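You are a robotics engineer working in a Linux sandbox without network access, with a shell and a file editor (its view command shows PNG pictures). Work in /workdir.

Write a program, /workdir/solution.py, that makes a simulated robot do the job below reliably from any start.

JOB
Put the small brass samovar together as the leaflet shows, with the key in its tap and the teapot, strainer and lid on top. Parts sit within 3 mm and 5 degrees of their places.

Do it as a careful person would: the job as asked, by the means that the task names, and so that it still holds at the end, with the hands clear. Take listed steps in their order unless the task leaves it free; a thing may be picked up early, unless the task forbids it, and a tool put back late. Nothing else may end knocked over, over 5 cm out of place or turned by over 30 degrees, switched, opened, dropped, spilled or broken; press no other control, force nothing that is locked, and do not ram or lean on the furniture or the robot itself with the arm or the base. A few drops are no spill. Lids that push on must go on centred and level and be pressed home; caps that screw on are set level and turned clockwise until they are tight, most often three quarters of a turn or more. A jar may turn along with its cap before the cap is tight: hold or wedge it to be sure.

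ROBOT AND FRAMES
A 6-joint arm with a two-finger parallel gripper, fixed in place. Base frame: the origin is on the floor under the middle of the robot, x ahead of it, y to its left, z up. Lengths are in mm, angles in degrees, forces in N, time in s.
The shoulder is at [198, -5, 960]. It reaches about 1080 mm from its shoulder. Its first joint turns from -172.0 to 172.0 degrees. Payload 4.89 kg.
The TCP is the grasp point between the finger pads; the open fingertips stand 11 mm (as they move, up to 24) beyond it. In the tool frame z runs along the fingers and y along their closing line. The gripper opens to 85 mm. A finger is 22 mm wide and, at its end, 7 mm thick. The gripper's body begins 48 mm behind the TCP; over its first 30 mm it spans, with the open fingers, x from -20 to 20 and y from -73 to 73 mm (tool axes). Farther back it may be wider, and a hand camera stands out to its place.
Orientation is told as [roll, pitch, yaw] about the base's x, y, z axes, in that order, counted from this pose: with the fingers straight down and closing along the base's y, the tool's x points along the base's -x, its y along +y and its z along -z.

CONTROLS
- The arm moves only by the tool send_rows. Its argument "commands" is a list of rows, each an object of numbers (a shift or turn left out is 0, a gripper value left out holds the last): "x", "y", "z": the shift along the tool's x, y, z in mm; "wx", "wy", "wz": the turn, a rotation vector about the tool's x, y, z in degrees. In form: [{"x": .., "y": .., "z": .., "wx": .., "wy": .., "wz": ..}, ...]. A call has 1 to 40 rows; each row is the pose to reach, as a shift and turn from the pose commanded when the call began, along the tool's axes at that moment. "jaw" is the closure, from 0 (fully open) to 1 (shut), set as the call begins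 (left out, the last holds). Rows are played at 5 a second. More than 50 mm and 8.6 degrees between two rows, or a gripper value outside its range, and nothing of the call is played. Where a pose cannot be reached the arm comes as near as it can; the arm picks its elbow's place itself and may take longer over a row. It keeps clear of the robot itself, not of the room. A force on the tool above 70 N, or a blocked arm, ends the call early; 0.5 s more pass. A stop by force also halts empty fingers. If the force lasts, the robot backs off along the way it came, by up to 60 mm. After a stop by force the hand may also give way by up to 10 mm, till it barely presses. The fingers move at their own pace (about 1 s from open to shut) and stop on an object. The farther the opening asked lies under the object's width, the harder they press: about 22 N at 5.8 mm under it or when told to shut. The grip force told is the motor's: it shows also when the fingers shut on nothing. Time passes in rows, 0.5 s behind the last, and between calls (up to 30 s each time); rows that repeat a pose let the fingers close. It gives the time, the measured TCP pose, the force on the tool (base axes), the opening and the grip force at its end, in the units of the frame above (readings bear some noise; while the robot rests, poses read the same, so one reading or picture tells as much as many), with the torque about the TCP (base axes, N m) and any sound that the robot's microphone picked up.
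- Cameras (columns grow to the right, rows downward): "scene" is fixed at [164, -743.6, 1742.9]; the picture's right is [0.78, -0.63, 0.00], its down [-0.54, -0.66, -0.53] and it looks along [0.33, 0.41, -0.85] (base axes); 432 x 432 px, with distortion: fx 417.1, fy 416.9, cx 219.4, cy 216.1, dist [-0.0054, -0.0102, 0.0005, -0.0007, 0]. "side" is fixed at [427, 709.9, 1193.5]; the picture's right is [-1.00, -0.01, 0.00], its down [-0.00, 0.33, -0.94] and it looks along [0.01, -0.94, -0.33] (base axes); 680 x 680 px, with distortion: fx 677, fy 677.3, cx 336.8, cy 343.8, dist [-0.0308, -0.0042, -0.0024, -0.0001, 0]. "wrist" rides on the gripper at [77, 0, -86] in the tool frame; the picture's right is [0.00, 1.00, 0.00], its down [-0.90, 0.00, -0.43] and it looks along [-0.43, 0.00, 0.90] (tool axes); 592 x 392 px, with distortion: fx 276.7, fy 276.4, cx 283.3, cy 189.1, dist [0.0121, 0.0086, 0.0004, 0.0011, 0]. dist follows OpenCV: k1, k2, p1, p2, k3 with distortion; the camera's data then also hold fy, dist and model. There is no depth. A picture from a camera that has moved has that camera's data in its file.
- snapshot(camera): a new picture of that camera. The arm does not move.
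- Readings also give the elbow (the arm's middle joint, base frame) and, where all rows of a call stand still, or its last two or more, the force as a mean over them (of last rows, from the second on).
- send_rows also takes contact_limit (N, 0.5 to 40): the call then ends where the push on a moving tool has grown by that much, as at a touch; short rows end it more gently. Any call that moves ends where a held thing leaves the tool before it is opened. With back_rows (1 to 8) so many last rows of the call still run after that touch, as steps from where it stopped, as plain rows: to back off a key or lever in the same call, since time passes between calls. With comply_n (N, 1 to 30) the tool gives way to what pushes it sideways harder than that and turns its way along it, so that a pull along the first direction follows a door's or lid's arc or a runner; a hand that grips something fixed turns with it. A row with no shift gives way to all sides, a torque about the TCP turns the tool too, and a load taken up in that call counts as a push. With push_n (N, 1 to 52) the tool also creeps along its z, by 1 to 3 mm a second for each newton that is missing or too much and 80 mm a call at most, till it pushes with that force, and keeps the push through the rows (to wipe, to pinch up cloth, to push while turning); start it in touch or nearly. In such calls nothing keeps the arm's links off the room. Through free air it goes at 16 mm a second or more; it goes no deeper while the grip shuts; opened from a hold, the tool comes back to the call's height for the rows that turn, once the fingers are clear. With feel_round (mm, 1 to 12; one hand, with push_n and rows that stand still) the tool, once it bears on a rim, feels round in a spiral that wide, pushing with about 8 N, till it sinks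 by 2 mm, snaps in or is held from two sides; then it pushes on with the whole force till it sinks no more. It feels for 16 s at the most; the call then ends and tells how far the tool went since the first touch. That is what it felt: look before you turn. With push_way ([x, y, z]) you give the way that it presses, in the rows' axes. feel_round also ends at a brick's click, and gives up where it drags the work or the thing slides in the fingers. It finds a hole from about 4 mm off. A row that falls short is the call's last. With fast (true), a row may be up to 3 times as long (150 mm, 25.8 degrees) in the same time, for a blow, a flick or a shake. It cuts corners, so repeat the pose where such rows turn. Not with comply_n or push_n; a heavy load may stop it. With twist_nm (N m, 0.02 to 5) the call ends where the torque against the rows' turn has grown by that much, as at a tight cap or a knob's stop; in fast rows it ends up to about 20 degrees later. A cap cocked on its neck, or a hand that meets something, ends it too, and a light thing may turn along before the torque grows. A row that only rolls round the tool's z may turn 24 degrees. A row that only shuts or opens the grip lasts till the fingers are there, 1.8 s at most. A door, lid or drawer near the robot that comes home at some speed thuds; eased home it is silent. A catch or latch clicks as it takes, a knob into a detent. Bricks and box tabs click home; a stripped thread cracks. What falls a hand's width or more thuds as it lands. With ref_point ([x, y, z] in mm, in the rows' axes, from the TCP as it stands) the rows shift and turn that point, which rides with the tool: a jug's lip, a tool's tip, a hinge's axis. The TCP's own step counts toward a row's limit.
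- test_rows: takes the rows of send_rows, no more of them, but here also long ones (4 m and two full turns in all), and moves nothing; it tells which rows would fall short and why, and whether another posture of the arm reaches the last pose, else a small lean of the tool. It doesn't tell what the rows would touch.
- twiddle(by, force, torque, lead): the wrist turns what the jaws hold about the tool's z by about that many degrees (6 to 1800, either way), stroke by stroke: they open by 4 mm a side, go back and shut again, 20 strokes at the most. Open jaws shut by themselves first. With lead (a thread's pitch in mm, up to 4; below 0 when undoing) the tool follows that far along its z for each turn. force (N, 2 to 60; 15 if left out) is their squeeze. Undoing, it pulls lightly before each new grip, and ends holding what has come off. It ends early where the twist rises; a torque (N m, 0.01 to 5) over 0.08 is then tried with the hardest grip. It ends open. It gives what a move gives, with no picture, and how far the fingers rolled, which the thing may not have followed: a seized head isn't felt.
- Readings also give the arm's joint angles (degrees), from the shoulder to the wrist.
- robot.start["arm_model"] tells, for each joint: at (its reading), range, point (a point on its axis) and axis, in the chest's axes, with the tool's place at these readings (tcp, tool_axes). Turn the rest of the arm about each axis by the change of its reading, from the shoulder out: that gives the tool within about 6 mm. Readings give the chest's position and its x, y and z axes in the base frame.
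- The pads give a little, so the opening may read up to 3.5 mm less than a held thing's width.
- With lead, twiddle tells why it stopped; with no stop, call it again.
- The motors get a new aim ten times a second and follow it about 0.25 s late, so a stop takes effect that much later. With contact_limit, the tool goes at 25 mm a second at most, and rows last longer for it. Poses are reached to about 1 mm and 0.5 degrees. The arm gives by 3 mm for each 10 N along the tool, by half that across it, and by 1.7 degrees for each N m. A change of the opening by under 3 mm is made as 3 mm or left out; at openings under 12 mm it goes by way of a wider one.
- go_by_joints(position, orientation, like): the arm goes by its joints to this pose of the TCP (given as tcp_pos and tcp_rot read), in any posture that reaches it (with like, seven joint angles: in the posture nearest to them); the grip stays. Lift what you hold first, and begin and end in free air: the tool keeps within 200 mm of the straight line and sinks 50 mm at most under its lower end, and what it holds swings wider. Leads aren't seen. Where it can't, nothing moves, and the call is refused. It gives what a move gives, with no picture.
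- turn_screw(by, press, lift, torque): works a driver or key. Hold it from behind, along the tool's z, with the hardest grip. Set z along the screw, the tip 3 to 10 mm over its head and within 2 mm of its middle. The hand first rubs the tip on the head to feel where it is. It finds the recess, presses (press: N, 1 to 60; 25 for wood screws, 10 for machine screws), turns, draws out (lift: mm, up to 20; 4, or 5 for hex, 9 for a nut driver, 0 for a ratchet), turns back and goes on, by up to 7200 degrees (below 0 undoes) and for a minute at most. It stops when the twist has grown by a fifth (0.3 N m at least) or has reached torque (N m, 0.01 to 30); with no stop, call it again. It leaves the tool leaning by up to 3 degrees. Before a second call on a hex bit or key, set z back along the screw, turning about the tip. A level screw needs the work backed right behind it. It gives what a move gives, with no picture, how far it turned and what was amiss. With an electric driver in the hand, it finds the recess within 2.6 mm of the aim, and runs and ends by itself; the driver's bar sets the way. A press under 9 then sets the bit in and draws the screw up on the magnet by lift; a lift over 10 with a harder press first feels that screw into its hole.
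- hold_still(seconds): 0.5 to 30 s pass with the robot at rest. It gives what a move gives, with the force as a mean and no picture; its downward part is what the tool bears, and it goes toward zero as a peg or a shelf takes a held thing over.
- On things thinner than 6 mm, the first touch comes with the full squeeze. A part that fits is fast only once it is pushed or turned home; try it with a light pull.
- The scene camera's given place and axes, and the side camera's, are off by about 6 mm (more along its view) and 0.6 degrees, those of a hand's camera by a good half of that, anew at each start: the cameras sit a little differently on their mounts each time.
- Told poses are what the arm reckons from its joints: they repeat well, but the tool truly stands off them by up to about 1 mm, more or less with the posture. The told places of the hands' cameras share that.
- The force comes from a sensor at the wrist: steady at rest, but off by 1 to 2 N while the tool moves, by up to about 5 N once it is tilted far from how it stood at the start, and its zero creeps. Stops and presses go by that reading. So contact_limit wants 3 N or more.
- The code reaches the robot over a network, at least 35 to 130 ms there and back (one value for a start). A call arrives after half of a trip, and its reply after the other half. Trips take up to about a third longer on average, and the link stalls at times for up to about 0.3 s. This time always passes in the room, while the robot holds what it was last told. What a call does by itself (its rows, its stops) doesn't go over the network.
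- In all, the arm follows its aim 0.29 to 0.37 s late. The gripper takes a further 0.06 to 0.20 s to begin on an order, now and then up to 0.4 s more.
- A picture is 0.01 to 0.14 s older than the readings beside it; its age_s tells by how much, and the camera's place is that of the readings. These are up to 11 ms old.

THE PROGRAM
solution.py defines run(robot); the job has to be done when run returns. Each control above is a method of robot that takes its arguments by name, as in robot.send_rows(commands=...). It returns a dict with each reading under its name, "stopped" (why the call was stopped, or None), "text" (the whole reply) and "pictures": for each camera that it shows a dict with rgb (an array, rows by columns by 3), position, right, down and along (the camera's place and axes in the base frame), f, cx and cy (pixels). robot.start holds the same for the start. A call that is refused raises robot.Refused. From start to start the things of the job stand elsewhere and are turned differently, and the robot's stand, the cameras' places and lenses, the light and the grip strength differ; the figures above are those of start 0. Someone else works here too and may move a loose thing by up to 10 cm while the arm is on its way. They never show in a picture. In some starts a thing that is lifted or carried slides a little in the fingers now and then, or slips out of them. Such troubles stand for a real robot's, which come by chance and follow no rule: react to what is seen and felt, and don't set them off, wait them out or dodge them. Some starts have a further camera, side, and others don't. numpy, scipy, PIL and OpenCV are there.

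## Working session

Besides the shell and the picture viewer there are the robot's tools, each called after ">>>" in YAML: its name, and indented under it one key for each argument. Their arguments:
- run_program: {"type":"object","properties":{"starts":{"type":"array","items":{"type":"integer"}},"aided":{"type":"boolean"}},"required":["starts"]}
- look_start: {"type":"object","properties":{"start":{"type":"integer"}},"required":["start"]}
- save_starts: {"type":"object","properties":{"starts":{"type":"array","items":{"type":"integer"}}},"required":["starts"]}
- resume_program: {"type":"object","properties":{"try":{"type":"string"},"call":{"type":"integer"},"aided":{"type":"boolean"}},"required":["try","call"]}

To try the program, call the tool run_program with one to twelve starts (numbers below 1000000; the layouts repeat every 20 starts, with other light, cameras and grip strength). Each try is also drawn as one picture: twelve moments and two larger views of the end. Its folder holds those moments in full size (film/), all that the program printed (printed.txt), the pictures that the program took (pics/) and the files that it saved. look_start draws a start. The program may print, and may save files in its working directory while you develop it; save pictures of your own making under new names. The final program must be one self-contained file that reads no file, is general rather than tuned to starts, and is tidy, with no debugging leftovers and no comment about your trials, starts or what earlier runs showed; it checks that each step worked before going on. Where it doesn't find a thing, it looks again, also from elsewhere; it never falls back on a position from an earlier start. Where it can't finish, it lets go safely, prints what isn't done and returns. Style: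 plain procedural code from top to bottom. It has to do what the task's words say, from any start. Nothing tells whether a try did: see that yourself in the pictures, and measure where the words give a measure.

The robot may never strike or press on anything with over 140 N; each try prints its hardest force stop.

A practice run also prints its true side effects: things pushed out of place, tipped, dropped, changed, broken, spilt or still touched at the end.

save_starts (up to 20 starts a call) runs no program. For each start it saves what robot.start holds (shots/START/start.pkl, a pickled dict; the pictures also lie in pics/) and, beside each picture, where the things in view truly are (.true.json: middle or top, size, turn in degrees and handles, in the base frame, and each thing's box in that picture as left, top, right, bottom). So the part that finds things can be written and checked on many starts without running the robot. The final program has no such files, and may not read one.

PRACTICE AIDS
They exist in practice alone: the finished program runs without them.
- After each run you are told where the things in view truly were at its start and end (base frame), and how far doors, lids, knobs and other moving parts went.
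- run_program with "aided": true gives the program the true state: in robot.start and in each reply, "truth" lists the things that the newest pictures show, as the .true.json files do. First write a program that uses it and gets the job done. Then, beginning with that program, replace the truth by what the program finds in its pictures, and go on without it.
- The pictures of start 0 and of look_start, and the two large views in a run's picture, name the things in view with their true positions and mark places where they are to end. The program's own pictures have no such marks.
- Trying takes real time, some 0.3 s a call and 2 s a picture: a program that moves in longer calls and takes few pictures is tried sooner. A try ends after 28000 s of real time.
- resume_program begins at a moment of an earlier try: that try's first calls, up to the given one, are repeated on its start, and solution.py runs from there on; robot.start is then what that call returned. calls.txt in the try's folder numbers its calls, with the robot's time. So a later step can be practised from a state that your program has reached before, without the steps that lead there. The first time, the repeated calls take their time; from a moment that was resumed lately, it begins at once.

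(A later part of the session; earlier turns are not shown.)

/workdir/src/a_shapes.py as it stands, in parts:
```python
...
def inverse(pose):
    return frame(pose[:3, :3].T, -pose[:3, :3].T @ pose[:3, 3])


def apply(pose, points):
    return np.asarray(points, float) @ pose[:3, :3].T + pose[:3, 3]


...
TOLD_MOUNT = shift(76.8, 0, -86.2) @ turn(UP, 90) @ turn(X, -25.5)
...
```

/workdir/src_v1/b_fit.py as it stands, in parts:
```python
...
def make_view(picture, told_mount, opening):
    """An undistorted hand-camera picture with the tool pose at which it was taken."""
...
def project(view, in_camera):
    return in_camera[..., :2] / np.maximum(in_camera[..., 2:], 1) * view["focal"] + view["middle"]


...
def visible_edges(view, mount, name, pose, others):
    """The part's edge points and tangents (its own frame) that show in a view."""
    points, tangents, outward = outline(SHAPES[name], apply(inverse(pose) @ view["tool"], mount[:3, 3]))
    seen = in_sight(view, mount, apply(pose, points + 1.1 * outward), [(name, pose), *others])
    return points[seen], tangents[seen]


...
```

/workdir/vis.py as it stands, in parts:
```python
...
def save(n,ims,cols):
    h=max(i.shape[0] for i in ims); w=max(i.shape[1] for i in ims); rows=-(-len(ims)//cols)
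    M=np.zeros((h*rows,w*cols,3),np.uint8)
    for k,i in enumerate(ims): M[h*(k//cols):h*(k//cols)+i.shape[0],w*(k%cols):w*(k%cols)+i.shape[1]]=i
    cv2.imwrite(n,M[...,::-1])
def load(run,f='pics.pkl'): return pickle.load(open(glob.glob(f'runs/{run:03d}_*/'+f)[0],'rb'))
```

```bash
cd /workdir && cat src/e_*.py src/f_*.py
```

```text
# ---------------------------------------------------------------- where the parts belong

# In the leaflet's order: the part below, the seat on it, and how deep the part sinks in or over it.
SEATS = {
    "grate": ("foot", (0, 0, 36), 10),
    "boiler": ("grate", (0, 0, 26), 8),
    "key": ("boiler", (0, -80, 25), 16.5),
    "boiler lid": ("boiler", (0, 0, 98), 22),
    "crown": ("boiler lid", (0, 0, 27), 15),
    "teapot": ("crown", (0, 0, 27), 9),
    "strainer": ("teapot", (0, 0, 30), 34),
    "teapot lid": ("strainer", (0, 0, 29), 7),
}


def seat_of(s, name):
    """Where a part belongs: level, on the part below, and turned like the boiler."""
    below, place, _ = SEATS[name]
    yaw = heading(s["poses"]["boiler"][:3, 0]) if "boiler" in s["seated"] else 0
    return shift(apply(s["poses"][below], place)) @ turn(UP, yaw)


def over_seat(s, name, pose):
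    if name not in SEATS:
        return False
    offset = (pose - seat_of(s, name))[:3, 3]
    return np.hypot(*offset[:2]) < 45 and offset[2] > -12


def seat_error(s, name):
    """How far a part is off its seat: mm sideways, mm in height, degrees of lean and of turn."""
    seat, pose, half_depth = seat_of(s, name), s["poses"][name], SEATS[name][2] / 2 * UP
    keyed = name in PERIOD and name != "boiler"
    yaw = wrap(heading(pose[:3, 0]) - heading(seat[:3, 0]), PERIOD[name]) if keyed else 0
    offset = apply(pose, half_depth) - apply(seat, half_depth)
    return np.array([np.hypot(*offset[:2]), abs(offset[2]), angle(pose[:3, 2], UP), abs(yaw)])


# ---------------------------------------------------------------- looking

SURVEY = [(500, 250), (500, -40), (500, -330), (500, -620), (770, -620), (770, -330), (770, -40), (770, 250)]
ROLLS = np.arange(-150, 151, 25)


def survey(s, roll=0):
    """Pictures of the whole table, taken from above the height of the leaflet."""
    spots = SURVEY if s["tool"][1, 3] > -200 else [SURVEY[k] for k in (3, 2, 1, 0, 7, 6, 5, 4)]
    move(s, within_reach(s, shift(0, 0, max(0, s["table"] + 325 - s["tool"][2, 3])) @ s["tool"]))
    return [look_from(s, viewpoint(s, np.array([x, y, s["table"]]), 455, [roll])) for x, y in spots]


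def wide_views(s, target):
    return [look_from(s, viewpoint(s, target, 400, rolls)) for rolls in ((-50, -25, -75), (50, 25, 75))]


def close_views(s, name, pose):
    """Two close pictures of a part, from different sides."""
    shape = SHAPES[name]
    target, distance = apply(pose, 0.75 * shape["height"] * UP), 135 + 0.75 * shape["radius"]
    roll, views = arm_posture(s["tool"], s["shoulder"])[1], []

    def shows(tool):
        view = dict(s["view"], tool=tool, opening=85)
        counts = [len(visible_edges(view, s["mount"], name, pose, known)[0]) for known in (others(s, name), [])]
        return counts[0] > (0.3 if over_seat(s, name, pose) else 0.65) * counts[1]

    for apart in (0, 100):
        rolls = sorted(ROLLS, key=lambda r: abs(abs(r - roll) - apart) + 0.1 * abs(r))
        views.append(look_from(s, viewpoint(s, target, distance, rolls, suits=shows)))
        roll = arm_posture(s["tool"], s["shoulder"])[1]
    return [clues(s, view, []) for view in views]


def matched(name, matches):
    return matches.min() > (0.33 if name == "key" else 0.42)


def settle_on_seat(s, views, name, pose):
    """Like settle, for a part that is in its seat or lies askew on it."""
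    seat = shift(seat_of(s, name)[:3, 3]) @ turn(UP, heading(pose[:3, 0]))
    fits = [refine(s, views, name, [seat, pose, shift(4 * UP) @ seat], (2, 3))]
    if name in s["fallen"] or not matched(name, fits[0][1] - 0.1):
        poses = [leaning for z in range(0, 30, 5) for lean, count in ((0, 1), (12, 8), (24, 12))
                 for leaning in leaned(shift(z * UP) @ seat, SHAPES[name]["height"] / 2, lean, count)]
        found = search(s, softened(views, seat[:3, 3], 1.1), name, poses, 20, 2)
        fits.append(refine(s, views, name, [pose for _, pose in found[:5]], (5, 8)))
    return max(fits, key=lambda fit: fit[1].sum())


def candidates(s, name):
    """Poses that a part may have: the last known, then what wider and wider looks show."""
    if name in s["poses"]:
        last = s["poses"][name]
        if name not in s["fallen"] or over_seat(s, name, last):
            yield last
        views = wide_views(s, np.r_[last[:2, 3], s["table"]])
        yield from [pose for score, pose in detect(s, views, name)[:2] if score > 0.06]
    for roll in (0, 60):
        yield from [pose for score, pose in detect(s, survey(s, roll), name)[:3] if score > 0.05]


def locate(s, name):
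    """Finds a part, on the table or on its seat, and measures its pose from close by. Returns the pictures."""
    for pose in candidates(s, name):
        for _ in range(2):
            s["poses"][name] = pose
            views = close_views(s, name, pose)
            if over_seat(s, name, pose):
                pose, matches = settle_on_seat(s, views, name, pose)
                found = matched(name, matches - 0.1 * (name in s["fallen"]))
            else:
                pose, matches = settle(s, views, name, pose, 14)
                found = matched(name, matches) and not collides(s, name, pose)
            if found:
                s["poses"][name] = pose
                return views
            if matches.max() < 0.42:
                break
    raise GiveUp(f"the {name} was not found")


def remeasure(s, name, views, known):
    """Corrects the pose of a part of the samovar a little. Returns False if it doesn't show where it was."""
    pose, matches, _ = fit_pose(views, s["mount"], name, s["poses"][name], (0.5, 0.5, 0.05, 0.05, 0.05, 0.3), known)
    if np.all(matches > 0.42):
        s["poses"][name] = pose
    return not np.all(matches < 0.3)


def find_samovar(s):
    """Finds the samovar again after it has shifted, by its highest part. Parts that are gone count as loose."""
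    if not s["seated"]:
        locate(s, "foot")
        return
    name = [part for part in SEATS if part in s["seated"] and part != "key"][-1]
    before = s["poses"][name]
    views = softened([clues(s, view, []) for view in wide_views(s, middle(name, before))], before[:3, 3], 2)
    move_samovar(s, search(s, views, name, [before], 110, 4)[0][1] @ inverse(before))
    views = close_views(s, name, s["poses"][name])
    pose, matches = refine(s, views, name, [s["poses"][name]], (4, 4, 1, 1, 1, 10))
    if matched(name, matches - 0.08):
        change = pose @ inverse(s["poses"][name])
        yaw = wrap(heading(change[:3, 0]), PERIOD[name]) if name in PERIOD else 0
        move_samovar(s, shift(*pose[:2, 3], 0) @ turn(UP, yaw) @ shift(*-s["poses"][name][:2, 3], 0))
        return
    move_samovar(s, before @ inverse(s["poses"][name]))
    for part in {name, "key"} if name == "boiler" else {name}:
        s["seated"].discard(part)
        s["fallen"].add(part)
        s["poses"].pop(part, None)
    find_samovar(s)


def move_samovar(s, change):
    for part in s["seated"] | {"foot"}:
        s["poses"][part] = change @ s["poses"][part]


def calibrate(s):
    """Finds how the camera truly sits on the hand, from pictures of the foot taken from all sides."""
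    reaches = (18, 10, 7, 5, 4, 3, 2, 2, 1.5, 1.5)
    for pose in candidates(s, "foot"):
        s["poses"]["foot"], views = pose, []
        for roll, lean in ((0, 0), (-115, 0), (115, 0), (0, 28), (0, -22)):
            tool = viewpoint(s, apply(pose, 30 * UP), 195, [roll, 0.8 * roll], lean)
            views.append(look_from(s, tool))
            if not fit_pose(views[-1:], s["mount"], "foot", pose, (15, 2), others(s, "foot"), reaches)[1][0] > 0.4:
                break
        else:
            pose, matches, mount = fit_pose(views, s["mount"], "foot", pose, (15, 15, 5, 0.3, 0.3, 0.3),
                                            others(s, "foot"), reaches, free_mount=True)
            if matched("foot", matches):
                s["poses"]["foot"] = pose
                s.update(mount=mount, table=pose[2, 3])
                return
    raise GiveUp("the foot was not found")


def take_stock(s):
    """Finds all things on the table, and calibrates the camera on the way."""
    views = survey(s)
    s["cloth"] = cloth_colour(s, views)
    s["bare cloth"] = bare_cloth(s, views)
    s["cloth outline"] = cv2.convexHull(np.float32(s["bare cloth"][:, :2]))
    score, pose = detect_leaflet(s, views)
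    if score > 0.06:
        s["poses"]["leaflet"] = pose
    for name in ("boiler", "foot"):
        s["poses"].update({name: pose for score, pose in detect(s, views, name)[:1] if score > 0.1})
    calibrate(s)
    foot = s["poses"].pop("foot")  # the survey shows the foot where it stood at that time
    for name in ("boiler", "foot", "boiler lid", "teapot", "crown", "grate", "strainer", "teapot lid", "holder", "key"):
        least = 0.05 if name == "key" else 0.17
        s["poses"].update({name: pose for score, pose in detect(s, views, name)[:1] if score > least})
    s["poses"]["foot"] = foot


# ---------------------------------------------------------------- choosing grips and places

# Where a part can be held, best first: width, the point between the pads, how far the fingertips may
# pass that point, and the closing directions. Deep holds keep a part that slides a little.
ALL_ROUND, CROSSWISE = range(0, 180, 15), (90, 75, 105)
HOLDS = {
    "grate": [(56, (0, 0, 24), 15, ALL_ROUND), (56, (0, 0, 2), 15, ALL_ROUND)],
    "boiler": [(35, (0, 0, 129), 20, ALL_ROUND)],
    "key": [(30, (0, 0, 32.5), 18, (0,))],
    "boiler lid": [(14, (42, 0, 30), 10, CROSSWISE), (14, (-42, 0, 30), 10, CROSSWISE)],
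    "crown": [(59, (0, 0, 34.5), 20, ALL_ROUND), (47, (0, 0, 2), 15, ALL_ROUND)],
    "teapot": [(79, (0, 0, 31), 18, CROSSWISE), (49, (0, 0, 4), 9, (0, 15, 165)), (48, (0, 0, 60), 9, ALL_ROUND)],
    "strainer": [(49, (0, 0, 35), 12, ALL_ROUND), (40, (0, 0, 10), 15, ALL_ROUND)],
    "teapot lid": [(14, (0, 0, 26), 9, ALL_ROUND), (50, (0, 0, 8), 12, ALL_ROUND)],
}


def grip_frame(hold, closing, lean, slant, depth):
    """The tool's pose in the part's frame. It leans about the closing line, and slants across it."""
    return (shift(hold[1]) @ turn(UP, closing - 90) @ turn(X, slant) @ turn(Y, 180 + lean)
            @ shift(0, 0, depth - tip_reach(hold[0])))


def approach(name, grip, width):
    """How far the hand stands back from a grip for its fingertips to clear the part."""
    points = apply(inverse(grip), SHAPES[name]["cloud"])
    return tip_reach(width) - points[np.abs(points[:, 0]) < 30, 2].min() + 18


def clear_of_part(name, grip, width):
    """Whether the hand gets into a grip without touching the part."""
    shape = SHAPES[name]
    points = apply(inverse(grip), np.vstack([shape["skin"][:, :3], shape["circles"][:, :3]]))
    points = points[points[:, 2] < 30]
    return all(box_gap(points + back * UP, hand_boxes(min(width + more, 85))) > 0.8
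               for back, more in ((1, 4.5), (0, 14), (20, 8), (40, 8)))


def stand_off(name, grip, width):
    """How far a held part stays over its seat: the fingertips stop the strainer on the teapot's rim."""
    return np.clip(34.5 - apply(grip, tip_reach(width) * UP)[2], 0, 16) if name == "strainer" else 0


def room(s, tree, tools, opening):
    """The least gap that the hand has in any of the poses; none where one is out of reach."""
    if not all(reachable(s, tool) for tool in tools):
        return -np.inf
    return min(clearance(s, tree, tool, opening) for tool in tools)


def tightness(gap):
    return np.inf if gap < 1.5 else 4 * max(0, 9 - gap) + 0.3 * max(0, 25 - gap)


def awkwardness(s, tool):
    return 0.03 * abs(arm_posture(tool, s["shoulder"])[1]) + 25 * abs(tool[2, 1]) + 0.5 * angle(tool[:3, 2], -UP)


def best_place(s, tree, name, places, grip, width):
    """Of the poses for a part, the one that suits a hand with this grip best, as (cost, pose)."""
    best = np.inf, None
    for place in places:
        tool = shift(stand_off(name, grip, width) * UP) @ place @ grip
        if tool[2, 2] < -0.35 and lowest(place @ grip, hand_boxes(width)) > s["table"] + 1:
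            cost = awkwardness(s, tool)
            if cost < best[0]:
                way = [tool, shift((SEATS[name][2] + 30) * UP) @ tool, tool @ shift(-approach(name, grip, width) * UP)]
                cost += tightness(room(s, tree, way, min(width + 9, 85)))
            best = min(best, (cost, place), key=lambda choice: choice[0])
    return best


def grip_choices(s, name):
    """All grips that come from above, cheapest first, as (cost, the part's pose, arguments of grip_frame)."""
    choices = []
    for rank, hold in enumerate(HOLDS[name]):
        for k, closing in enumerate(np.r_[hold[3], np.add(hold[3], 180)]):
            pose = s["poses"][name]
            if name not in PERIOD:
                pose, closing = pose @ turn(UP, closing), 90
            for lean, slant in product(range(-180, 180, 5), (0, -9, 9) if name == "key" else (0,)):
                tool = pose @ grip_frame(hold, closing, lean, slant, 0)
                if tool[2, 2] < -0.35 and abs(tool[2, 1]) < 0.45:
                    hidden = apply(inverse(tool), middle(name, pose))[0] < -30
                    cost = (awkwardness(s, tool) + 0.4 * abs(lean) + abs(slant) + 15 * hidden
                            + 40 * rank * (name != "boiler lid") + 2 * (k % len(hold[3])) * (len(hold[3]) == 3))
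                    choices += [(cost + 4 * (hold[2] - depth) + 5 * max(0, 7 - depth), pose,
                                 (hold, closing, lean, slant, depth))
                                for depth in hold[2] - np.array([0, 1, 2.5, 5, 8, 10, 12, 15]) if depth > 2]
    return sorted(choices, key=lambda choice: choice[0])


def plan_grip(s, name, places):
    """The best grip that suits both the part where it is and one of the places for it, or None."""
    tree, floor = obstacles(s, [name]), bottom(name, s["poses"][name])
    placings, best = {}, dict(cost=np.inf)
    for cost, pose, choice in grip_choices(s, name):
        if cost >= best["cost"]:
            break
        grip, width = grip_frame(*choice), choice[0][0]
        tips = lowest(pose @ grip, hand_boxes(width))
        if tips < floor + 1:
            continue
        if choice not in placings:
            clear = clear_of_part(name, grip, width)
            placings[choice] = best_place(s, tree, name, places, grip, width)[0] if clear else np.inf
        cost += placings[choice] + 30 * (tips < s["table"] + BOARD + 1)
        if cost < best["cost"]:
            way = [pose @ grip @ shift(-back * UP) for back in np.linspace(0, approach(name, grip, width), 3)]
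            extra, opening = min((tightness(room(s, tree, way, opening)) + width + 14 - opening, opening)
                                 for opening in (min(width + 14, 85), min(width + 8, 85)))
            if cost + extra < best["cost"]:
                best = dict(cost=cost + extra, pose=pose, grip=grip, hold=choice[0], opening=opening)
    return best if best["cost"] < np.inf else None


def choose_tap_heading(s):
    """Points the tap where the key can be put in and the boiler is least in the way."""
    tree, seat = obstacles(s, ["boiler", "grate"]), seat_of(s, "boiler")[:3, 3]
    loose = [pose[:2, 3] for name, pose in s["poses"].items() if name in SEATS and name not in ("grate", "boiler")]
    toward_robot = heading(s["shoulder"] - seat)

    def cost(tap):
        boiler = shift(seat) @ turn(UP, tap + 90)
        cloud = apply(boiler, SHAPES["boiler"]["cloud"])
        hand = boiler @ shift(SEATS["key"][1]) @ turn(UP, -90) @ turn(X, 180) @ shift(0, 0, -37)
        crowding = sum(max(0, 85 - np.linalg.norm(cloud[:, :2] - spot, axis=1).min()) for spot in loose)
        return (tightness(tree.query(cloud)[0].min() - 3) + tightness(room(s, tree, spun(hand, (-14, 14)), 50))
                + crowding + 0.05 * abs(wrap(tap - toward_robot)))

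    s["tap heading"] = min(range(0, 360, 10), key=cost)


def seat_choices(s, name):
    seat = seat_of(s, name)
    if name == "boiler":
        return [shift(seat[:3, 3]) @ turn(UP, s["tap heading"] + 90)]
    return spun(seat, range(0, 360, PERIOD.get(name, 20)))


def table_choices(s, name, near, turns):
    """Poses for a part, turned from upright as given, at a few free spots on the bare cloth."""
    radius = max(SHAPES[name]["radius"], SHAPES[name]["height"] / 2)
    cells = s["bare cloth"][s["bare cloth"][:, 2] > min(radius, 45) + 5, :2]
    gaps = cKDTree(obstacles(s, [name]).data[:, :2]).query(cells)[0] - radius
    costs = (np.linalg.norm(cells - near[:2], axis=1) + 5 * np.maximum(0, 70 - gaps)
             + 5 * np.array([max(0, 110 - inside_cloth(s, cell)) for cell in cells]))
    spots = []
    for cell in cells[gaps > 15][np.argsort(costs[gaps > 15])]:
        if len(spots) < 3 and all(np.linalg.norm(cell - spot) > 90 for spot in spots):
            spots.append(cell)
    return [laid_down(s, name, turn(UP, yaw) @ turn(axis, tilt), spot)
            for spot in spots for axis, tilt in turns for yaw in range(0, 360, 30)]


def both_ways(turns):
    return [(axis, sign * tilt) for axis, tilt in turns for sign in (1, -1)]


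def plan_move(s, name):
    """A grip and the places that it leads to: the seat, else upright on the table, else half way to upright."""
    pose, lying = s["poses"][name], both_ways(TUMBLES[name][:1])
    stages = [None] if pose[2, 2] > 0.8 or name == "key" else []
    stages += [lying] if name == "key" else [[(X, 0)], lying] if pose[2, 2] < 0.5 else [[(X, 0)]]
    for turns in stages:
        places = seat_choices(s, name) if turns is None else table_choices(s, name, pose[:3, 3], turns)
        plan = plan_grip(s, name, places)
        if plan:
            return dict(plan, places=places, direct=turns is None)
    raise GiveUp(f"the hand has no room to take the {name}")
```

```bash
cd /workdir && cat src/g_*.py; cat spy.py; cat build.sh; cat dev.py; cat resume.py; cat sumry.py
```

```text
# ---------------------------------------------------------------- the job

def holds(s):
    return -6 < s["opening"] - s["hold"][0] < 3


def forget_held(s):
    """Notes that the held part has left the hand, and guesses where it came down."""
    name, pose = s["held"][0], s["tool"] @ s["held"][1]
    upright = turn(UP, heading(pose[:3, 0]))
    if over_seat(s, name, pose):
        s["poses"][name] = shift(seat_of(s, name)[:3, 3]) @ upright
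    else:
        s["poses"][name] = laid_down(s, name, upright, middle(name, pose))
    s["held"] = None
    s["fallen"].add(name)


def check_in_hand(s):
    """Looks how the held part sits in the fingers, and returns the picture."""
    name, held = s["held"]
    if not holds(s):
        set_jaws(s, 0)
        if s["opening"] < 2.5:
            forget_held(s)
        raise GiveUp(f"the {name} slipped from its hold")
    view, about = snapshot(s), frame(held[:3, :3].T, s["hold"][1])
    swings = [turn(Y, swung) for swung in (range(-15, 16, 3) if name == "boiler lid" else (-6, 0, 6))]
    swings += [turn(X, -9), turn(X, 9)] if name == "key" else []
    poses = [shift(-slide * UP) @ s["tool"] @ held @ about @ swung @ inverse(about)
             for slide in (-3, 0, 3, 6, 10) for swung in swings]
    slack = (0.5, 0.15, 2, 1 if name == "key" else 0.3, 2, 1.5)
    pose, matches = best_fit([view], s["mount"], name, [s["tool"] @ held], slack, about=about)
    moved, better = best_fit([view], s["mount"], name, poses, slack, about=about)
    if better[0] > matches[0] + 0.04:
        pose, matches = moved, better
    if matched(name, matches + 0.05):
        s["held"] = name, inverse(s["tool"]) @ pose
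    return view


def pick(s, name, views, plan):
    """Takes a part whose pose was just measured, and lifts it."""
    grip, opening = plan["grip"], plan["opening"]
    back = shift(-approach(name, grip, plan["hold"][0]) * UP)
    travel(s, plan["pose"] @ grip @ back, opening)
    pose, matches = best_fit(views + [snapshot(s)], s["mount"], name, [plan["pose"]], (1, 1), others=others(s, name))
    if not matched(name, matches + [0, 0, 0.08]):
        raise GiveUp(f"the {name} is no longer where it was")
    s["poses"][name], s["hold"] = pose, plan["hold"]
    move_exactly(s, pose @ grip @ back)
    blocked = move(s, pose @ grip, pace=5, rest=1, contact_limit=5)
    if not blocked:
        set_jaws(s, 0)
    if blocked or not holds(s):
        set_jaws(s, opening)
        move(s, s["tool"] @ back, pace=10)
        raise GiveUp(f"the fingers did not get hold of the {name}")
    centred = inverse(s["tool"]) @ pose
    centred[1, 3] = inverse(grip)[1, 3]
    s["held"] = name, centred
    del s["poses"][name]
    move(s, shift((22 + SEATS[name][2] * over_seat(s, name, pose)) * UP) @ s["tool"], pace=8)
    check_in_hand(s)


def lower(s, tool, depth):
    """Lowers the held part to its place, feeling for a rim on the way. Returns how far it stays short."""
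    free = np.array(s["reply"]["wrist_force"])
    move(s, shift((depth + 3) * UP) @ tool, pace=4, contact_limit=4)
    for height in (depth - 1.5, max(depth - 5, 3), 0):
        for _ in range(3):
            pace = 1 if s["tool"][2, 3] - tool[2, 3] < height + 8 else 2
            stopped = move(s, shift(height * UP) @ tool, pace=pace, rest=3, contact_limit=3)
            push = np.array(s["reply"]["wrist_force"]) - free
            if push[2] > 1.5 or not stopped:
                break
        if push[2] > 1.5 or np.linalg.norm(push) > 4:
            break
    return s["tool"][2, 3] - tool[2, 3]


def release(s):
    (name, held), width = s["held"], s["hold"][0]
    set_jaws(s, s["opening"] + 9)
    s["poses"][name], s["held"] = s["tool"] @ held, None
    move(s, s["tool"] @ shift(-approach(name, inverse(held), width) * UP), pace=8)


def put_down(s, places):
    """Sets the held part down on the table, in the one of the poses that suits best."""
    name, grip = s["held"][0], inverse(s["held"][1])
    place = best_place(s, obstacles(s), name, places, grip, s["hold"][0])[1]
    if place is None:
        raise GiveUp(f"there is no place to set the {name} down")
    carry(s, shift(35 * UP) @ place @ grip)
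    if holds(s):
        check_in_hand(s)
    lower(s, place @ inverse(s["held"][1]), 6)
    release(s)
    if place[2, 2] > 0.99 and name != "key":
        s["fallen"].discard(name)
    else:
        s["fallen"].add(name)


def let_go(s):
    """Frees the hand safely: a part that is still held goes down on a free spot, turned as little as may be."""
    if s["held"]:
        name, pose = s["held"][0], s["tool"] @ s["held"][1]
        nearest = max([(X, 0), *both_ways(TUMBLES[name])], key=lambda option: turn(*option)[2, :3] @ pose[2, :3])
        try:
            put_down(s, table_choices(s, name, pose[:3, 3], [nearest]))
        except GiveUp:
            if s["held"]:
                drop = bottom(name, s["tool"] @ s["held"][1]) - s["table"]
                move(s, shift(-drop * UP) @ s["tool"], pace=4, contact_limit=3)
                release(s)
        s["fallen"].add(name)


def put_on(s):
    """Carries the held part to the samovar and sets it on its seat. Returns False if the samovar has moved."""
    name, width = s["held"][0], s["hold"][0]
    (below, _, depth), tree = SEATS[name], obstacles(s)

    def seated_tool(miss):
        """The part is set toward the samovar's axis, as far as its play allows, so that errors don't add up."""
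        grip = inverse(s["held"][1])
        seat = best_place(s, tree, name, seats, grip, width)[1]
        if seat is None:
            raise GiveUp(f"the hand has no room to set the {name} on")
        seats[:] = [seat]
        target = seat_of(s, name)[:3, 3]
        inward = (s["poses"]["foot"][:3, 3] - target) * [1, 1, 0] * (name != "key")
        target = target + miss + unit(inward) * min(np.linalg.norm(inward), 0.7) + (0.8 if name == "key" else 0.3) * UP
        return frame(seat[:3, :3], target) @ grip

    seats = seat_choices(s, name)
    for miss in (0 * X, 0 * X, 1.3 * X, -1.3 * X, 1.3 * Y, -1.3 * Y):
        above = shift((depth + 30) * UP) @ seated_tool(miss)
        aside = [shift(-f * (0.6 * SHAPES[name]["radius"] + 20) * unit(above[:3, 0] * [1, 1, 0])) @ above
                 for f in (1, 0.5, -1)]
        carry(s, next((tool for tool in aside if reachable(s, tool)
                       and clearance(s, tree, tool, s["opening"], held_points(s)) > 12), above))
        view = check_in_hand(s)
        if not remeasure(s, below, [view], others(s, below) + [(name, s["tool"] @ s["held"][1])]):
            return False
        move(s, *(shift((depth + z) * UP) @ seated_tool(miss) for z in (30, 8)), pace=15, spin=4)
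        check_in_hand(s)
        tool = seated_tool(miss)
        move_exactly(s, shift((depth + 8) * UP) @ tool)
        if lower(s, tool, depth) < 2.5 + stand_off(name, inverse(s["held"][1]), width) and holds(s):
            release(s)
            s["fallen"].discard(name)
            return True
        move(s, shift((depth + 30) * UP) @ tool, pace=6)
        check_in_hand(s)
    raise GiveUp(f"the {name} does not go into its seat")


def work_on(s, name):
    """Finds a part. Unless it sits in its place, takes it one step nearer to that."""
    views, below = locate(s, name), SEATS[name][0]
    if over_seat(s, name, s["poses"][name]):
        for part in {below, "boiler"} & (s["seated"] | {"foot"}):
            remeasure(s, part, views, others(s, part))
        if np.all(seat_error(s, name) < (2.5, 2, 3.5, 3.5)):
            s["seated"].add(name)
            s["fallen"].discard(name)
            return
    if name == "boiler":
        choose_tap_heading(s)
    plan = plan_move(s, name)
    pick(s, name, views, plan)
    if not plan["direct"]:
        put_down(s, plan["places"])
    elif not put_on(s):
        let_go(s)
        find_samovar(s)


def assemble(s):
    """Puts the parts on in the leaflet's order. A step that goes wrong is begun afresh, a few times."""
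    rounds = dict.fromkeys(SEATS, 0)
    while len(s["seated"]) < len(SEATS):
        name = next(part for part in SEATS if part not in s["seated"])
        rounds[name] += 1
        if rounds[name] > 10:
            raise GiveUp(f"the {name} could not be put on")
        try:
            work_on(s, name)
        except (GiveUp, s["robot"].Refused) as trouble:
            print(f"Trying again: {trouble}.")
            let_go(s)


def run(robot):
    start = robot.start
    s = dict(robot=robot, offset=np.zeros(3), mount=TOLD_MOUNT, table=740.0, held=None, poses={}, seated=set(),
             fallen=set(), shoulder=np.add(start["arm_model"]["point"][0], start["chest position"]))
    note(s, start)
    try:
        take_stock(s)
        assemble(s)
        print("The samovar is put together.")
    except (GiveUp, robot.Refused) as trouble:
        print(f"Stopped: {trouble}. Not put on: {', '.join(part for part in SEATS if part not in s['seated'])}.")
    move(s, within_reach(s, shift(80 * UP) @ s["tool"]))


# ================= development wrapper (not part of the final program)
import pickle, time, traceback
_TN={'samovar foot':'foot','fire grate':'grate','samovar boiler':'boiler','tap key':'key','teapot crown':'crown','small rose teapot':'teapot','tea strainer':'strainer','small rose teapot lid':'teapot lid','samovar leaflet':'leaflet'}
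_D=dict(T={},pics=[],log=[],S=None,n=0,t=0,tag='')
class _Spy:
    def __init__(s,r): s.r=r; s.start=r.start; s.Refused=r.Refused; s.t=time.time(); s.eat(r.start)
    def eat(s,q):
        for t in q.get('truth',[]): _D['T'][_TN.get(t['name'],t['name'])]=t
        _D['t']=q.get('time',_D['t'])
    def __getattr__(s,k):
        def f(**kw):
            _D['n']+=1
            if _D['n']>900 or time.time()-s.t>2400: raise RuntimeError('guard')
            q=getattr(s.r,k)(**kw); s.eat(q)
            if k=='snapshot':
                S=_D['S']; p=dict(q['pictures']['wrist']); p['rgb']=cv2.imencode('.webp',p['rgb'],[cv2.IMWRITE_WEBP_QUALITY,101])[1] if 0 else p['rgb']
                _D['pics'].append(dict(p,T=dict(_D['T']),w=S['opening'],mount=S['mount'],poses=dict(S['poses']),held=S['held'],tag=_D['tag'],call=_D['n']))
            elif q.get('stopped') or 'sound' in q.get('text','') or 'thud' in q.get('text',''): _log("   STOP",str(q["stopped"])[:48],q.get('sound',''),q['wrist_force'])
            return q
        return f
def _log(*a): _D['log'].append(f"[{_D['n']} p{len(_D['pics'])-1} {_D['t']:.0f}s] "+' '.join(map(str,a)))
def _err(n,pose):
    t=_D['T'].get(n)
    if t is None: return ''
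    off={'boiler':[0,-24.5],'teapot':[-2,0]}.get(n,[0,0]); c=apply(pose,[*off,t['size'][2]/2])
    return f"err{np.round(c-t['centre'],1)} tilt {angle(pose[:3,2],UP):.1f}/{t['tilt']} dyaw {wrap(heading(pose[:3,0])-t['yaw'],PERIOD.get(n,1e-9)):.1f}"
def _wrap(name,after):
    f=globals()[name]
    def g(s,*a,**k):
        _D['S']=s; old=_D['tag']; _D['tag']=name+' '+str(a[0] if a and isinstance(a[0],str) else ''); pre=s['held']
        r=f(s,*a,**k); _D['tag']=old
        m=after(s,r,a,pre)
        if m is not None: _log(name,m)
        return r
    globals()[name]=g
_bf=best_fit
def best_fit(views,mount,name,*a,**k):
    r=_bf(views,mount,name,*a,**k); _D['m',name]=np.round(r[1],2); return r
def _deg(e): return np.round(e*[1,1,1,57.3,57.3,57.3],1)
_wrap('take_stock',lambda s,r,a,p:f"table {s['table']:.1f} mount {_deg(pose_error(s['mount'],TOLD_MOUNT))} missing {[n for n in SHAPES if n not in s['poses']]}")
_wrap('survey',lambda s,r,a,p:'')
for _n in('settle','settle_on_seat'):
    def _mk(f):
        def g(s,views,name,*a):
            r=f(s,views,name,*a); _D['m2',name]=np.round(r[1],2); return r
        return g
    globals()[_n]=_mk(globals()[_n])
_wrap('locate',lambda s,r,a,p:f"{a[0]} {_D['m2',a[0]]} "+(f"seat {np.round(seat_error(s,a[0]),1)} " if over_seat(s,a[0],s['poses'][a[0]]) else '')+_err(a[0],s['poses'][a[0]]))
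_wrap('plan_move',lambda s,r,a,p:f"lean {angle(r['grip'][:3,2],-UP):.0f} pick {angle((r['pose']@r['grip'])[:3,2],-UP):.0f} direct {r['direct']} cost {r['cost']:.0f} w {r['hold'][0]} depth {tip_reach(r['hold'][0])-apply(inverse(r['grip']),r['hold'][1])[2]:.1f} open {r['opening']}")
_wrap('check_in_hand',lambda s,r,a,p:f"w {s['opening']} {_D['m',p[0]]} change {_deg(pose_error(s['held'][1]@frame(p[1][:3,:3].T,s['hold'][1]),p[1]@frame(p[1][:3,:3].T,s['hold'][1])))} {_err(p[0],s['tool']@s['held'][1])}")
_wrap('remeasure',lambda s,r,a,p:None if r else f'MOVED {a[0]}')
_wrap('lower',lambda s,r,a,p:f"short {r-stand_off(p[0],inverse(p[1]),s['hold'][0]):.1f} force {np.round(np.subtract(s['reply']['wrist_force'],_D.get('f0',0)),1)}")
_wrap('move_exactly',lambda s,r,a,p:_D.update(f0=s['reply']['wrist_force']))
for _n in('put_down','find_samovar','forget_held'): _wrap(_n,lambda s,r,a,p:f"tool {np.round(s['tool'][:3,3])}")
for _n in('pick','put_on'): _wrap(_n,lambda s,r,a,p:None)
_pr=print
def print(*a): _pr(*a); _log('PRINT',*a)
_wo=work_on
def work_on(s,name):
    import copy
    _D.setdefault('states',{})[_D['n']]=(_D['n'],copy.deepcopy({k:v for k,v in s.items() if k not in('robot','view','reply')})); _log('round',name)
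    return _wo(s,name)
_RESUME=None
#RESUME#
if _RESUME:
    def take_stock(s):
        import base64
        n,S=pickle.loads(base64.b64decode(_RESUME)); _D['n']=n; S.pop('tool'); S.pop('opening'); s.update(S); note(s,s['robot'].start); _D['S']=s; snapshot(s)
_run=run
def run(robot):
    try: _run(_Spy(robot))
    except Exception: print(traceback.format_exc()[-900:]); _log(traceback.format_exc())
    finally:
        open('log.txt','w').write('\n'.join(_D['log'])+'\n')
        S={k:v for k,v in _D['S'].items() if k not in('robot','view','reply')}
        pickle.dump(_D.get('states',{}),open('states.pkl','wb'))
        pickle.dump((S,_D['pics']),open('pics.pkl','wb'))
#!/bin/sh
# build.sh dev | final
cd /workdir; if [ "$1" = dev ]; then cat src/[a-y]_*.py spy.py > solution.py; else cat src/[a-y]_*.py > solution.py; fi; python3 -m py_compile solution.py && wc -l solution.py
import glob, pickle, time
for f in sorted(glob.glob('/workdir/src/[a-y]_*.py')): exec(compile(open(f).read(),f,'exec'))
from vis import save, load
TN={'samovar foot':'foot','fire grate':'grate','samovar boiler':'boiler','tap key':'key','boiler lid':'boiler lid','teapot crown':'crown','small rose teapot':'teapot','tea strainer':'strainer','small rose teapot lid':'teapot lid','foot':'foot','boiler':'boiler','teapot':'teapot','teapot lid':'teapot lid'}
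def truth_pose(t):
    n=TN[t['name']]; off={'boiler':[0,24.5],'teapot':[4,0]}.get(n,[0,0])
    return shift(t['centre'])@turn(UP,t['yaw'])@shift(*off,-t['size'][2]/2)
def start_mount(st):
    m=st['arm_model']; tool=frame(np.array(m['tool_axes']).T,st['tcp_pos']); return inverse(tool)@camera_pose(st['pictures']['wrist'])
def draw(view,mount,items,centre=None,half=90,size=440,others=(),dots=True):
    cam=inverse(view['tool']@mount)
    n,pose=items[0]
    c=project(view,apply(cam@pose,[0,0,SHAPES[n]['height']*.6])) if centre is None else np.array(centre,float)
    s=size/(2*half); M=np.array([[s,0,size/2-s*c[0]],[0,s,size/2-s*c[1]]])
    im=np.uint8(np.clip(cv2.warpAffine(view['image'],M,(size,size),flags=cv2.INTER_CUBIC),0,255))
    for n,pose in items if dots else []:
        P,T=visible_edges(view,mount,n,pose,others)
        for p in project(view,apply(cam@pose,P)): cv2.circle(im,tuple(np.int32(np.round((p@M[:,:2].T+M[:,2])*16))),14,(255,0,255),-1,cv2.LINE_AA,4)
    return im
# resume.py TRYDIR CALL : builds dev solution that resumes at add_part(CALL)
import sys,pickle,base64,os
os.system('./build.sh dev'); st=pickle.load(open(f'runs/{sys.argv[1]}/states.pkl','rb'))[int(sys.argv[2])]
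t=open('solution.py').read().replace('#RESUME#','_RESUME='+repr(base64.b64encode(pickle.dumps(st)))); open('solution.py','w').write(t); print('call',st[0])
# sumry.py RUN [starts]: the unusual lines of the logs
import sys,glob,re
for d in sorted(glob.glob(f'runs/{sys.argv[1]}_start*'),key=lambda d:int(d.split('start')[1])):
    if sys.argv[2:] and d.split('start')[1] not in sys.argv[2:]: continue
    print('==',d,open(d+'/printed.txt').read().strip().split('\n')[-1][-200:]); part=''; seen={}
    for l in open(d+'/log.txt'):
        l=l.rstrip(); w=l.split(); odd=False
        if len(w)<4: continue
        k=w[3]
        nums=lambda key:[float(x) for x in re.search(key+r' ?\[([^\]]*)\]',l).group(1).split()] if re.search(key+r' ?\[',l) else [0]
        if k=='locate': part=l.split('locate ')[1].split(' [')[0]; seen[part]=seen.get(part,0)+1; odd=seen[part]>2
        if k=='survey': seen[k]=seen.get(k,0)+1; odd=seen[k]>1
        if k=='take_stock': odd='missing []' not in l
        if k in('locate','check_in_hand','inspect'):
            m=re.search(r'tilt ([\d.]+)/(\d+) dyaw (\S+)',l)
            odd|=not m or max(map(abs,nums('err')))>2.6 or abs(float(m[1])-float(m[2]))>2.2 or abs(float(m[3]))>2.5 or max(map(abs,nums('change')))>1.3 or max(nums('seat'))>2
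        elif k=='plan_move': odd=float(w[5])>22 or 'False' in l or float(w[11])>70
        elif k=='lower': odd=float(w[5])>2 or max(map(abs,nums('force')))>4.5
        elif k=='STOP': odd='changed' not in l and 'force on the tool c' not in l
        elif k not in('survey','take_stock','round'): odd=True
        if odd: print('  ',part,'|',re.sub(r'\s+',' ',l)[:170])
```

```bash
cd /workdir && grep -n -i "teapot\b\|MOVED\|find_sam" runs/016_start62/log.txt | head -40; echo; sed -n '/round key/,$p' runs/016_start68/log.txt | head -70; cat runs/016_start68/calls.txt | sed -n 88,105p; cat vis.py
```

```text
36:[130 p41 259s] remeasure MOVED boiler
40:[146 p46 290s] find_samovar tool [ 640. -241. 1013.]
60:[211 p64 407s] round teapot
61:[215 p66 415s] locate teapot [0.72 0.73] err[ 1.  -0.  -0.3] tilt 0.1/0 dyaw 0.5
67:[237 p70 458s] round teapot
68:[241 p72 463s] locate teapot [0.69 0.64] seat [0.9 0.2 0.3 0.5] err[ 0.7  1.  -0.3] tilt 0.3/0 dyaw 0.3
81:[272 p80 522s] round teapot lid
82:[276 p82 531s] locate teapot lid [0.82 0.84] err[1.  0.5 0.2] tilt 0.2/0 dyaw 0.0
88:[298 p86 568s] round teapot lid
89:[302 p88 574s] locate teapot lid [0.7  0.66] seat [0.5 0.3 0.3 0. ] err[ 0.8 -0.1  0.4] tilt 0.3/0 dyaw 0.0

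[87 p28 176s] round key
[91 p30 183s] locate key [0.46 0.53] err[-0.1 -0.3 -0.2] tilt 0.1/0 dyaw 0.0
[91 p30 183s] plan_move lean 5 pick 5 direct True cost 83 w 30 depth 8.0 open 44
[100 p32 211s] check_in_hand w 29.9 [0.58] change [-0.2 -0.2 -0.   0.3  0.2 -0.3] err[ 0.3 -0.6 -1.4] tilt 0.4/0 dyaw 0.1
[102 p33 215s] check_in_hand w 29.9 [0.49] change [-0.  -0.   0.1  0.1  0.1  0. ] err[ 0.9 -0.7 -0.9] tilt 0.3/0 dyaw 0.4
[102 p33 215s] remeasure MOVED boiler
[104 p34 220s] check_in_hand w 29.9 [0.54] change [-0.  -0.  -0.1 -0.1 -0.2  0.3] err[-0.2 -0.6 -1.3] tilt 0.3/0 dyaw -0.4
[108 p34 229s] lower short -0.4 force [ 0.5 -1.1  0.6]
[110 p34 232s] put_down tool [735. -49. 830.]
[118 p38 244s] find_samovar tool [ 591. -156. 1011.]
[118 p38 244s] round key
[130 p44 273s] locate key [0.56 0.42] err[ 0.  -0.5 -1.5] tilt 0.7/0 dyaw 0.3
[130 p44 273s] plan_move lean 15 pick 15 direct True cost 26 w 30 depth 18.0 open 44
[139 p46 287s] check_in_hand w 29.6 [0.51] change [-0.  -0.2 -0.4  0.4  0.3  0. ] err[ 0.6 -0.4 -0.7] tilt 0.7/0 dyaw 0.7
[141 p47 291s] check_in_hand w 29.6 [0.59] change [-0.1 -0.1  0.1  0.  -0.5  0.3] err[ 0.4 -1.4 -0.5] tilt 0.5/1 dyaw 0.3
[141 p47 291s] remeasure MOVED boiler
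[143 p48 294s] check_in_hand w 29.6 [0.54] change [-0.1  0.   0.1  0.2  0.1  0.1] err[ 0.2 -0.5 -0.9] tilt 0.4/0 dyaw -0.1
[147 p48 303s] lower short -0.3 force [-0.1 -0.1  0.2]
[149 p48 306s] put_down tool [ 811. -369.  828.]
[157 p52 319s] find_samovar tool [ 587. -160. 1011.]
[157 p52 319s] round key
[165 p56 336s] locate key [0.41 0.42] err[-0.8 -0.5 -0.2] tilt 3.0/0 dyaw 1.9
[165 p56 336s] plan_move lean 15 pick 12 direct True cost 25 w 30 depth 18.0 open 44
[172 p58 351s] check_in_hand w 29.6 [0.47] change [-0.2 -0.1 -0.3 -0.8  2.2  0.5] err[ 0.1 -0.3  0.2] tilt 0.2/1 dyaw 0.5
[174 p59 355s] check_in_hand w 29.6 [0.61] change [-0.1 -0.1 -0.  -0.6 -0.2  0. ] err[-0.6 -0.6 -0.3] tilt 0.5/0 dyaw 0.6
[176 p60 357s] check_in_hand w 29.6 [0.55] change [-0.1 -0.   0.2 -0.3 -0.   0. ] err[-0.6 -0.4  0.5] tilt 0.4/0 dyaw 0.5
[183 p60 369s] lower short 0.2 force [0.2 0.6 0.3]
[185 p60 373s] round key
[197 p66 394s] locate key [0.43 0.44] err[-0.2 -0.8 -2.3] tilt 0.4/0 dyaw -0.4
[197 p66 394s] PRINT Trying again: the hand has no room to take the key.
[197 p66 394s] round key
[201 p68 427s] locate key [0.47 0.47] err[-0.3 -0.5 -2.1] tilt 0.7/0 dyaw 0.3
[201 p68 427s] PRINT Trying again: the hand has no room to take the key.
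[201 p68 427s] round key
[205 p70 460s] locate key [0.47 0.42] err[ 0.4 -0.5 -1.4] tilt 0.6/0 dyaw -0.9
[205 p70 460s] PRINT Trying again: the hand has no room to take the key.
[205 p70 460s] round key
[209 p72 492s] locate key [0.44 0.44] err[-0.3 -0.7 -2.4] tilt 0.3/0 dyaw -0.7
[209 p72 492s] PRINT Trying again: the hand has no room to take the key.
[209 p72 492s] round key
[213 p74 525s] locate key [0.45 0.42] err[-0.1 -0.5 -2.3] tilt 0.7/0 dyaw -0.4
[213 p74 525s] PRINT Trying again: the hand has no room to take the key.
[213 p74 525s] round key
[217 p76 558s] locate key [0.47 0.47] err[ 1.3 -0.6  1.2] tilt 1.2/0 dyaw -1.1
[217 p76 558s] PRINT Trying again: the hand has no room to take the key.
[217 p76 558s] round key
[221 p78 589s] locate key [0.47 0.45] err[-0.5 -0.6 -2.9] tilt 0.3/0 dyaw -0.0
[221 p78 589s] PRINT Trying again: the hand has no room to take the key.
[221 p78 589s] PRINT Stopped: the key could not be put on. Not put on: key, boiler lid, crown, teapot, strainer, teapot lid.
88 179.1 s send_rows
89 179.1 s snapshot
90 182.7 s send_rows
91 182.7 s snapshot
92 200.7 s send_rows
93 200.8 s snapshot
94 202.1 s send_rows
95 203.4 s send_rows
96 204.7 s send_rows
97 207.7 s send_rows
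98 209.3 s send_rows
99 210.8 s send_rows
100 210.9 s snapshot
101 214.8 s send_rows
102 215.0 s snapshot
103 219.7 s send_rows
104 219.8 s snapshot
105 222.4 s send_rows
import numpy as np, cv2, pickle, glob
def proj(c,P):
    P=np.asarray(P,float)-c['position']; x=P@c['right']; y=P@c['down']; z=P@c['along']; x=x/z; y=y/z
    k1,k2,p1,p2,k3=c['dist']; r=x*x+y*y; g=1+k1*r+k2*r*r+k3*r**3
    return np.stack([c['f']*(x*g+2*p1*x*y+p2*(r+2*x*x))+c['cx'],c['fy']*(y*g+p1*(r+2*y*y)+2*p2*x*y)+c['cy']],-1)
def plane(c,o,u,v,ur,vr,s,grid=5):
    U,V=np.meshgrid(np.arange(ur[0],ur[1],1/s),np.arange(vr[1],vr[0],-1/s))
    m=proj(c,o+U[...,None]*u+V[...,None]*v).astype(np.float32)
    im=cv2.remap(c['rgb'],m[...,0],m[...,1],cv2.INTER_CUBIC)
    im=(255*(im/255.)**0.75).astype(np.uint8)
    g=im.copy()
    for a in range(-200,200,grid):
        x=int(round((a-ur[0])*s)); y=int(round((vr[1]-a)*s)); col=(0,255,255) if a%(2*grid)==0 else (255,255,255)
        cv2.line(g,(x,0),(x,9999),col,1); cv2.line(g,(0,y),(9999,y),col,1)
    im=cv2.addWeighted(im,.72,g,.28,0)
    for a in range(-200,200,2*grid):
        x=int(round((a-ur[0])*s)); y=int(round((vr[1]-a)*s))
        cv2.putText(im,str(a),(x+2,12),0,.4,(255,0,0),1); cv2.putText(im,str(a),(2,y-2),0,.4,(255,0,0),1)
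    return im
def save(n,ims,cols):
    h=max(i.shape[0] for i in ims); w=max(i.shape[1] for i in ims); rows=-(-len(ims)//cols)
    M=np.zeros((h*rows,w*cols,3),np.uint8)
    for k,i in enumerate(ims): M[h*(k//cols):h*(k//cols)+i.shape[0],w*(k%cols):w*(k%cols)+i.shape[1]]=i
    cv2.imwrite(n,M[...,::-1])
def load(run,f='pics.pkl'): return pickle.load(open(glob.glob(f'runs/{run:03d}_*/'+f)[0],'rb'))
```

```bash
cd /workdir && cat > show.py <<'EOF'
# show.py RUNDIR name p1 p2 ... : overlay of the program's belief (poses at the next picture) on pictures
import sys
exec(open('dev.py').read())
S,pics=pickle.load(open(f'runs/{sys.argv[1]}/pics.pkl','rb'))
ims=[]
for a in sys.argv[3:]:
    k=int(a); p=pics[k]; v=make_view(p,TOLD_MOUNT,p['w']); items=[]
    for n in sys.argv[2].split(','):
        n=n.replace('_',' ')
        if p['held'] and p['held'][0]==n: items.append((n,v['tool']@p['held'][1]))
        elif n in p['poses']: items.append((n,p['poses'][n]))
    oth=list((n,q) for n,q in p['poses'].items())
    im=np.uint8(np.clip(v['image'],0,255)).copy(); cam=inverse(v['tool']@p['mount'])
    for n,pose in items:
        P,T=visible_edges(v,p['mount'],n,pose,[o for o in oth if o[0]!=n])
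        for q in project(v,apply(cam@pose,P)): cv2.circle(im,tuple(np.int32(np.round(q*16))),10,(255,0,255),-1,cv2.LINE_AA,4)
    cv2.putText(im,f"{k} {p['tag']}",(4,14),0,.5,(255,255,0),1); ims.append(im)
save('/tmp/show.png',ims,3 if len(ims)>4 else 2)
EOF
python3 show.py 016_start68 boiler,key 28 33 47 59 65 66; cp /tmp/show.png /tmp/s68.png; python3 show.py 016_start62 boiler,boiler_lid 41 45 46 53; sed -n 28,48p runs/016_start62/log.txt; ls runs/016_start68
```

```text
[109 p34 220s] lower short -0.0 force [-0.2 -1.7  0.6]
[111 p34 223s] round key
[115 p36 229s] locate key [0.41 0.74] seat [0.2 0.1 1.5 1.4] err[ 0.5  0.8 -0.2] tilt 1.5/0 dyaw 1.7
[115 p36 229s] round boiler lid
[119 p38 239s] locate boiler lid [0.75 0.73] err[0.9 0.6 0.3] tilt 0.1/0 dyaw 0.1
[119 p38 239s] plan_move lean 0 pick 0 direct True cost 7 w 14 depth 10.0 open 28
[128 p40 253s] check_in_hand w 14.0 [0.64] change [ 0.2 -0.  -0.2 -0.  -0.  -0.5] err[ 0.7 -0.   0.4] tilt 0.1/0 dyaw 0.7
[130 p41 259s] check_in_hand w 14.0 [0.63] change [ 0.  -0.  -0.  -0.1 -0.3 -0.1] err[0.5 0.4 1. ] tilt 0.2/0 dyaw 0.7
[130 p41 259s] remeasure MOVED boiler
[132 p42 264s] check_in_hand w 14.0 [0.63] change [ 0.1 -0.  -0.1  0.  -0.   0.1] err[ 0.8  0.2 -0.1] tilt 0.0/0 dyaw 0.6
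[136 p42 274s] lower short 0.4 force [-0.3 -0.1  0.4]
[138 p42 278s] put_down tool [ 506. -345.  821.]
[146 p46 290s] find_samovar tool [ 640. -241. 1013.]
[146 p46 290s] round boiler lid
[154 p50 304s] locate boiler lid [0.73 0.73] err[0.5 0.4 0.1] tilt 0.3/0 dyaw -0.2
[154 p50 304s] plan_move lean 0 pick 0 direct True cost 6 w 14 depth 10.0 open 28
[163 p52 318s] check_in_hand w 14.0 [0.61] change [ 0.3 -0.  -0.2 -0.1 -0.1 -0.5] err[0.6 0.5 0.5] tilt 0.3/0 dyaw 0.4
[165 p53 324s] check_in_hand w 14.0 [0.6] change [ 0.1  0.   0.2 -0.1 -4.8 -0.1] err[0.8 0.7 0.3] tilt 5.0/5 dyaw 0.8
[167 p54 327s] check_in_hand w 14.0 [0.6] change [ 0.1  0.  -0.1  0.  -0.2 -0. ] err[0.2 0.1 0.7] tilt 0.2/0 dyaw 0.9
[174 p54 342s] lower short 0.6 force [-0.5 -0.6  1.3]
[176 p54 345s] round boiler lid
calls.txt
film
film.png
log.txt
pics
pics.pkl
printed.txt
solution.py
states.pkl
```

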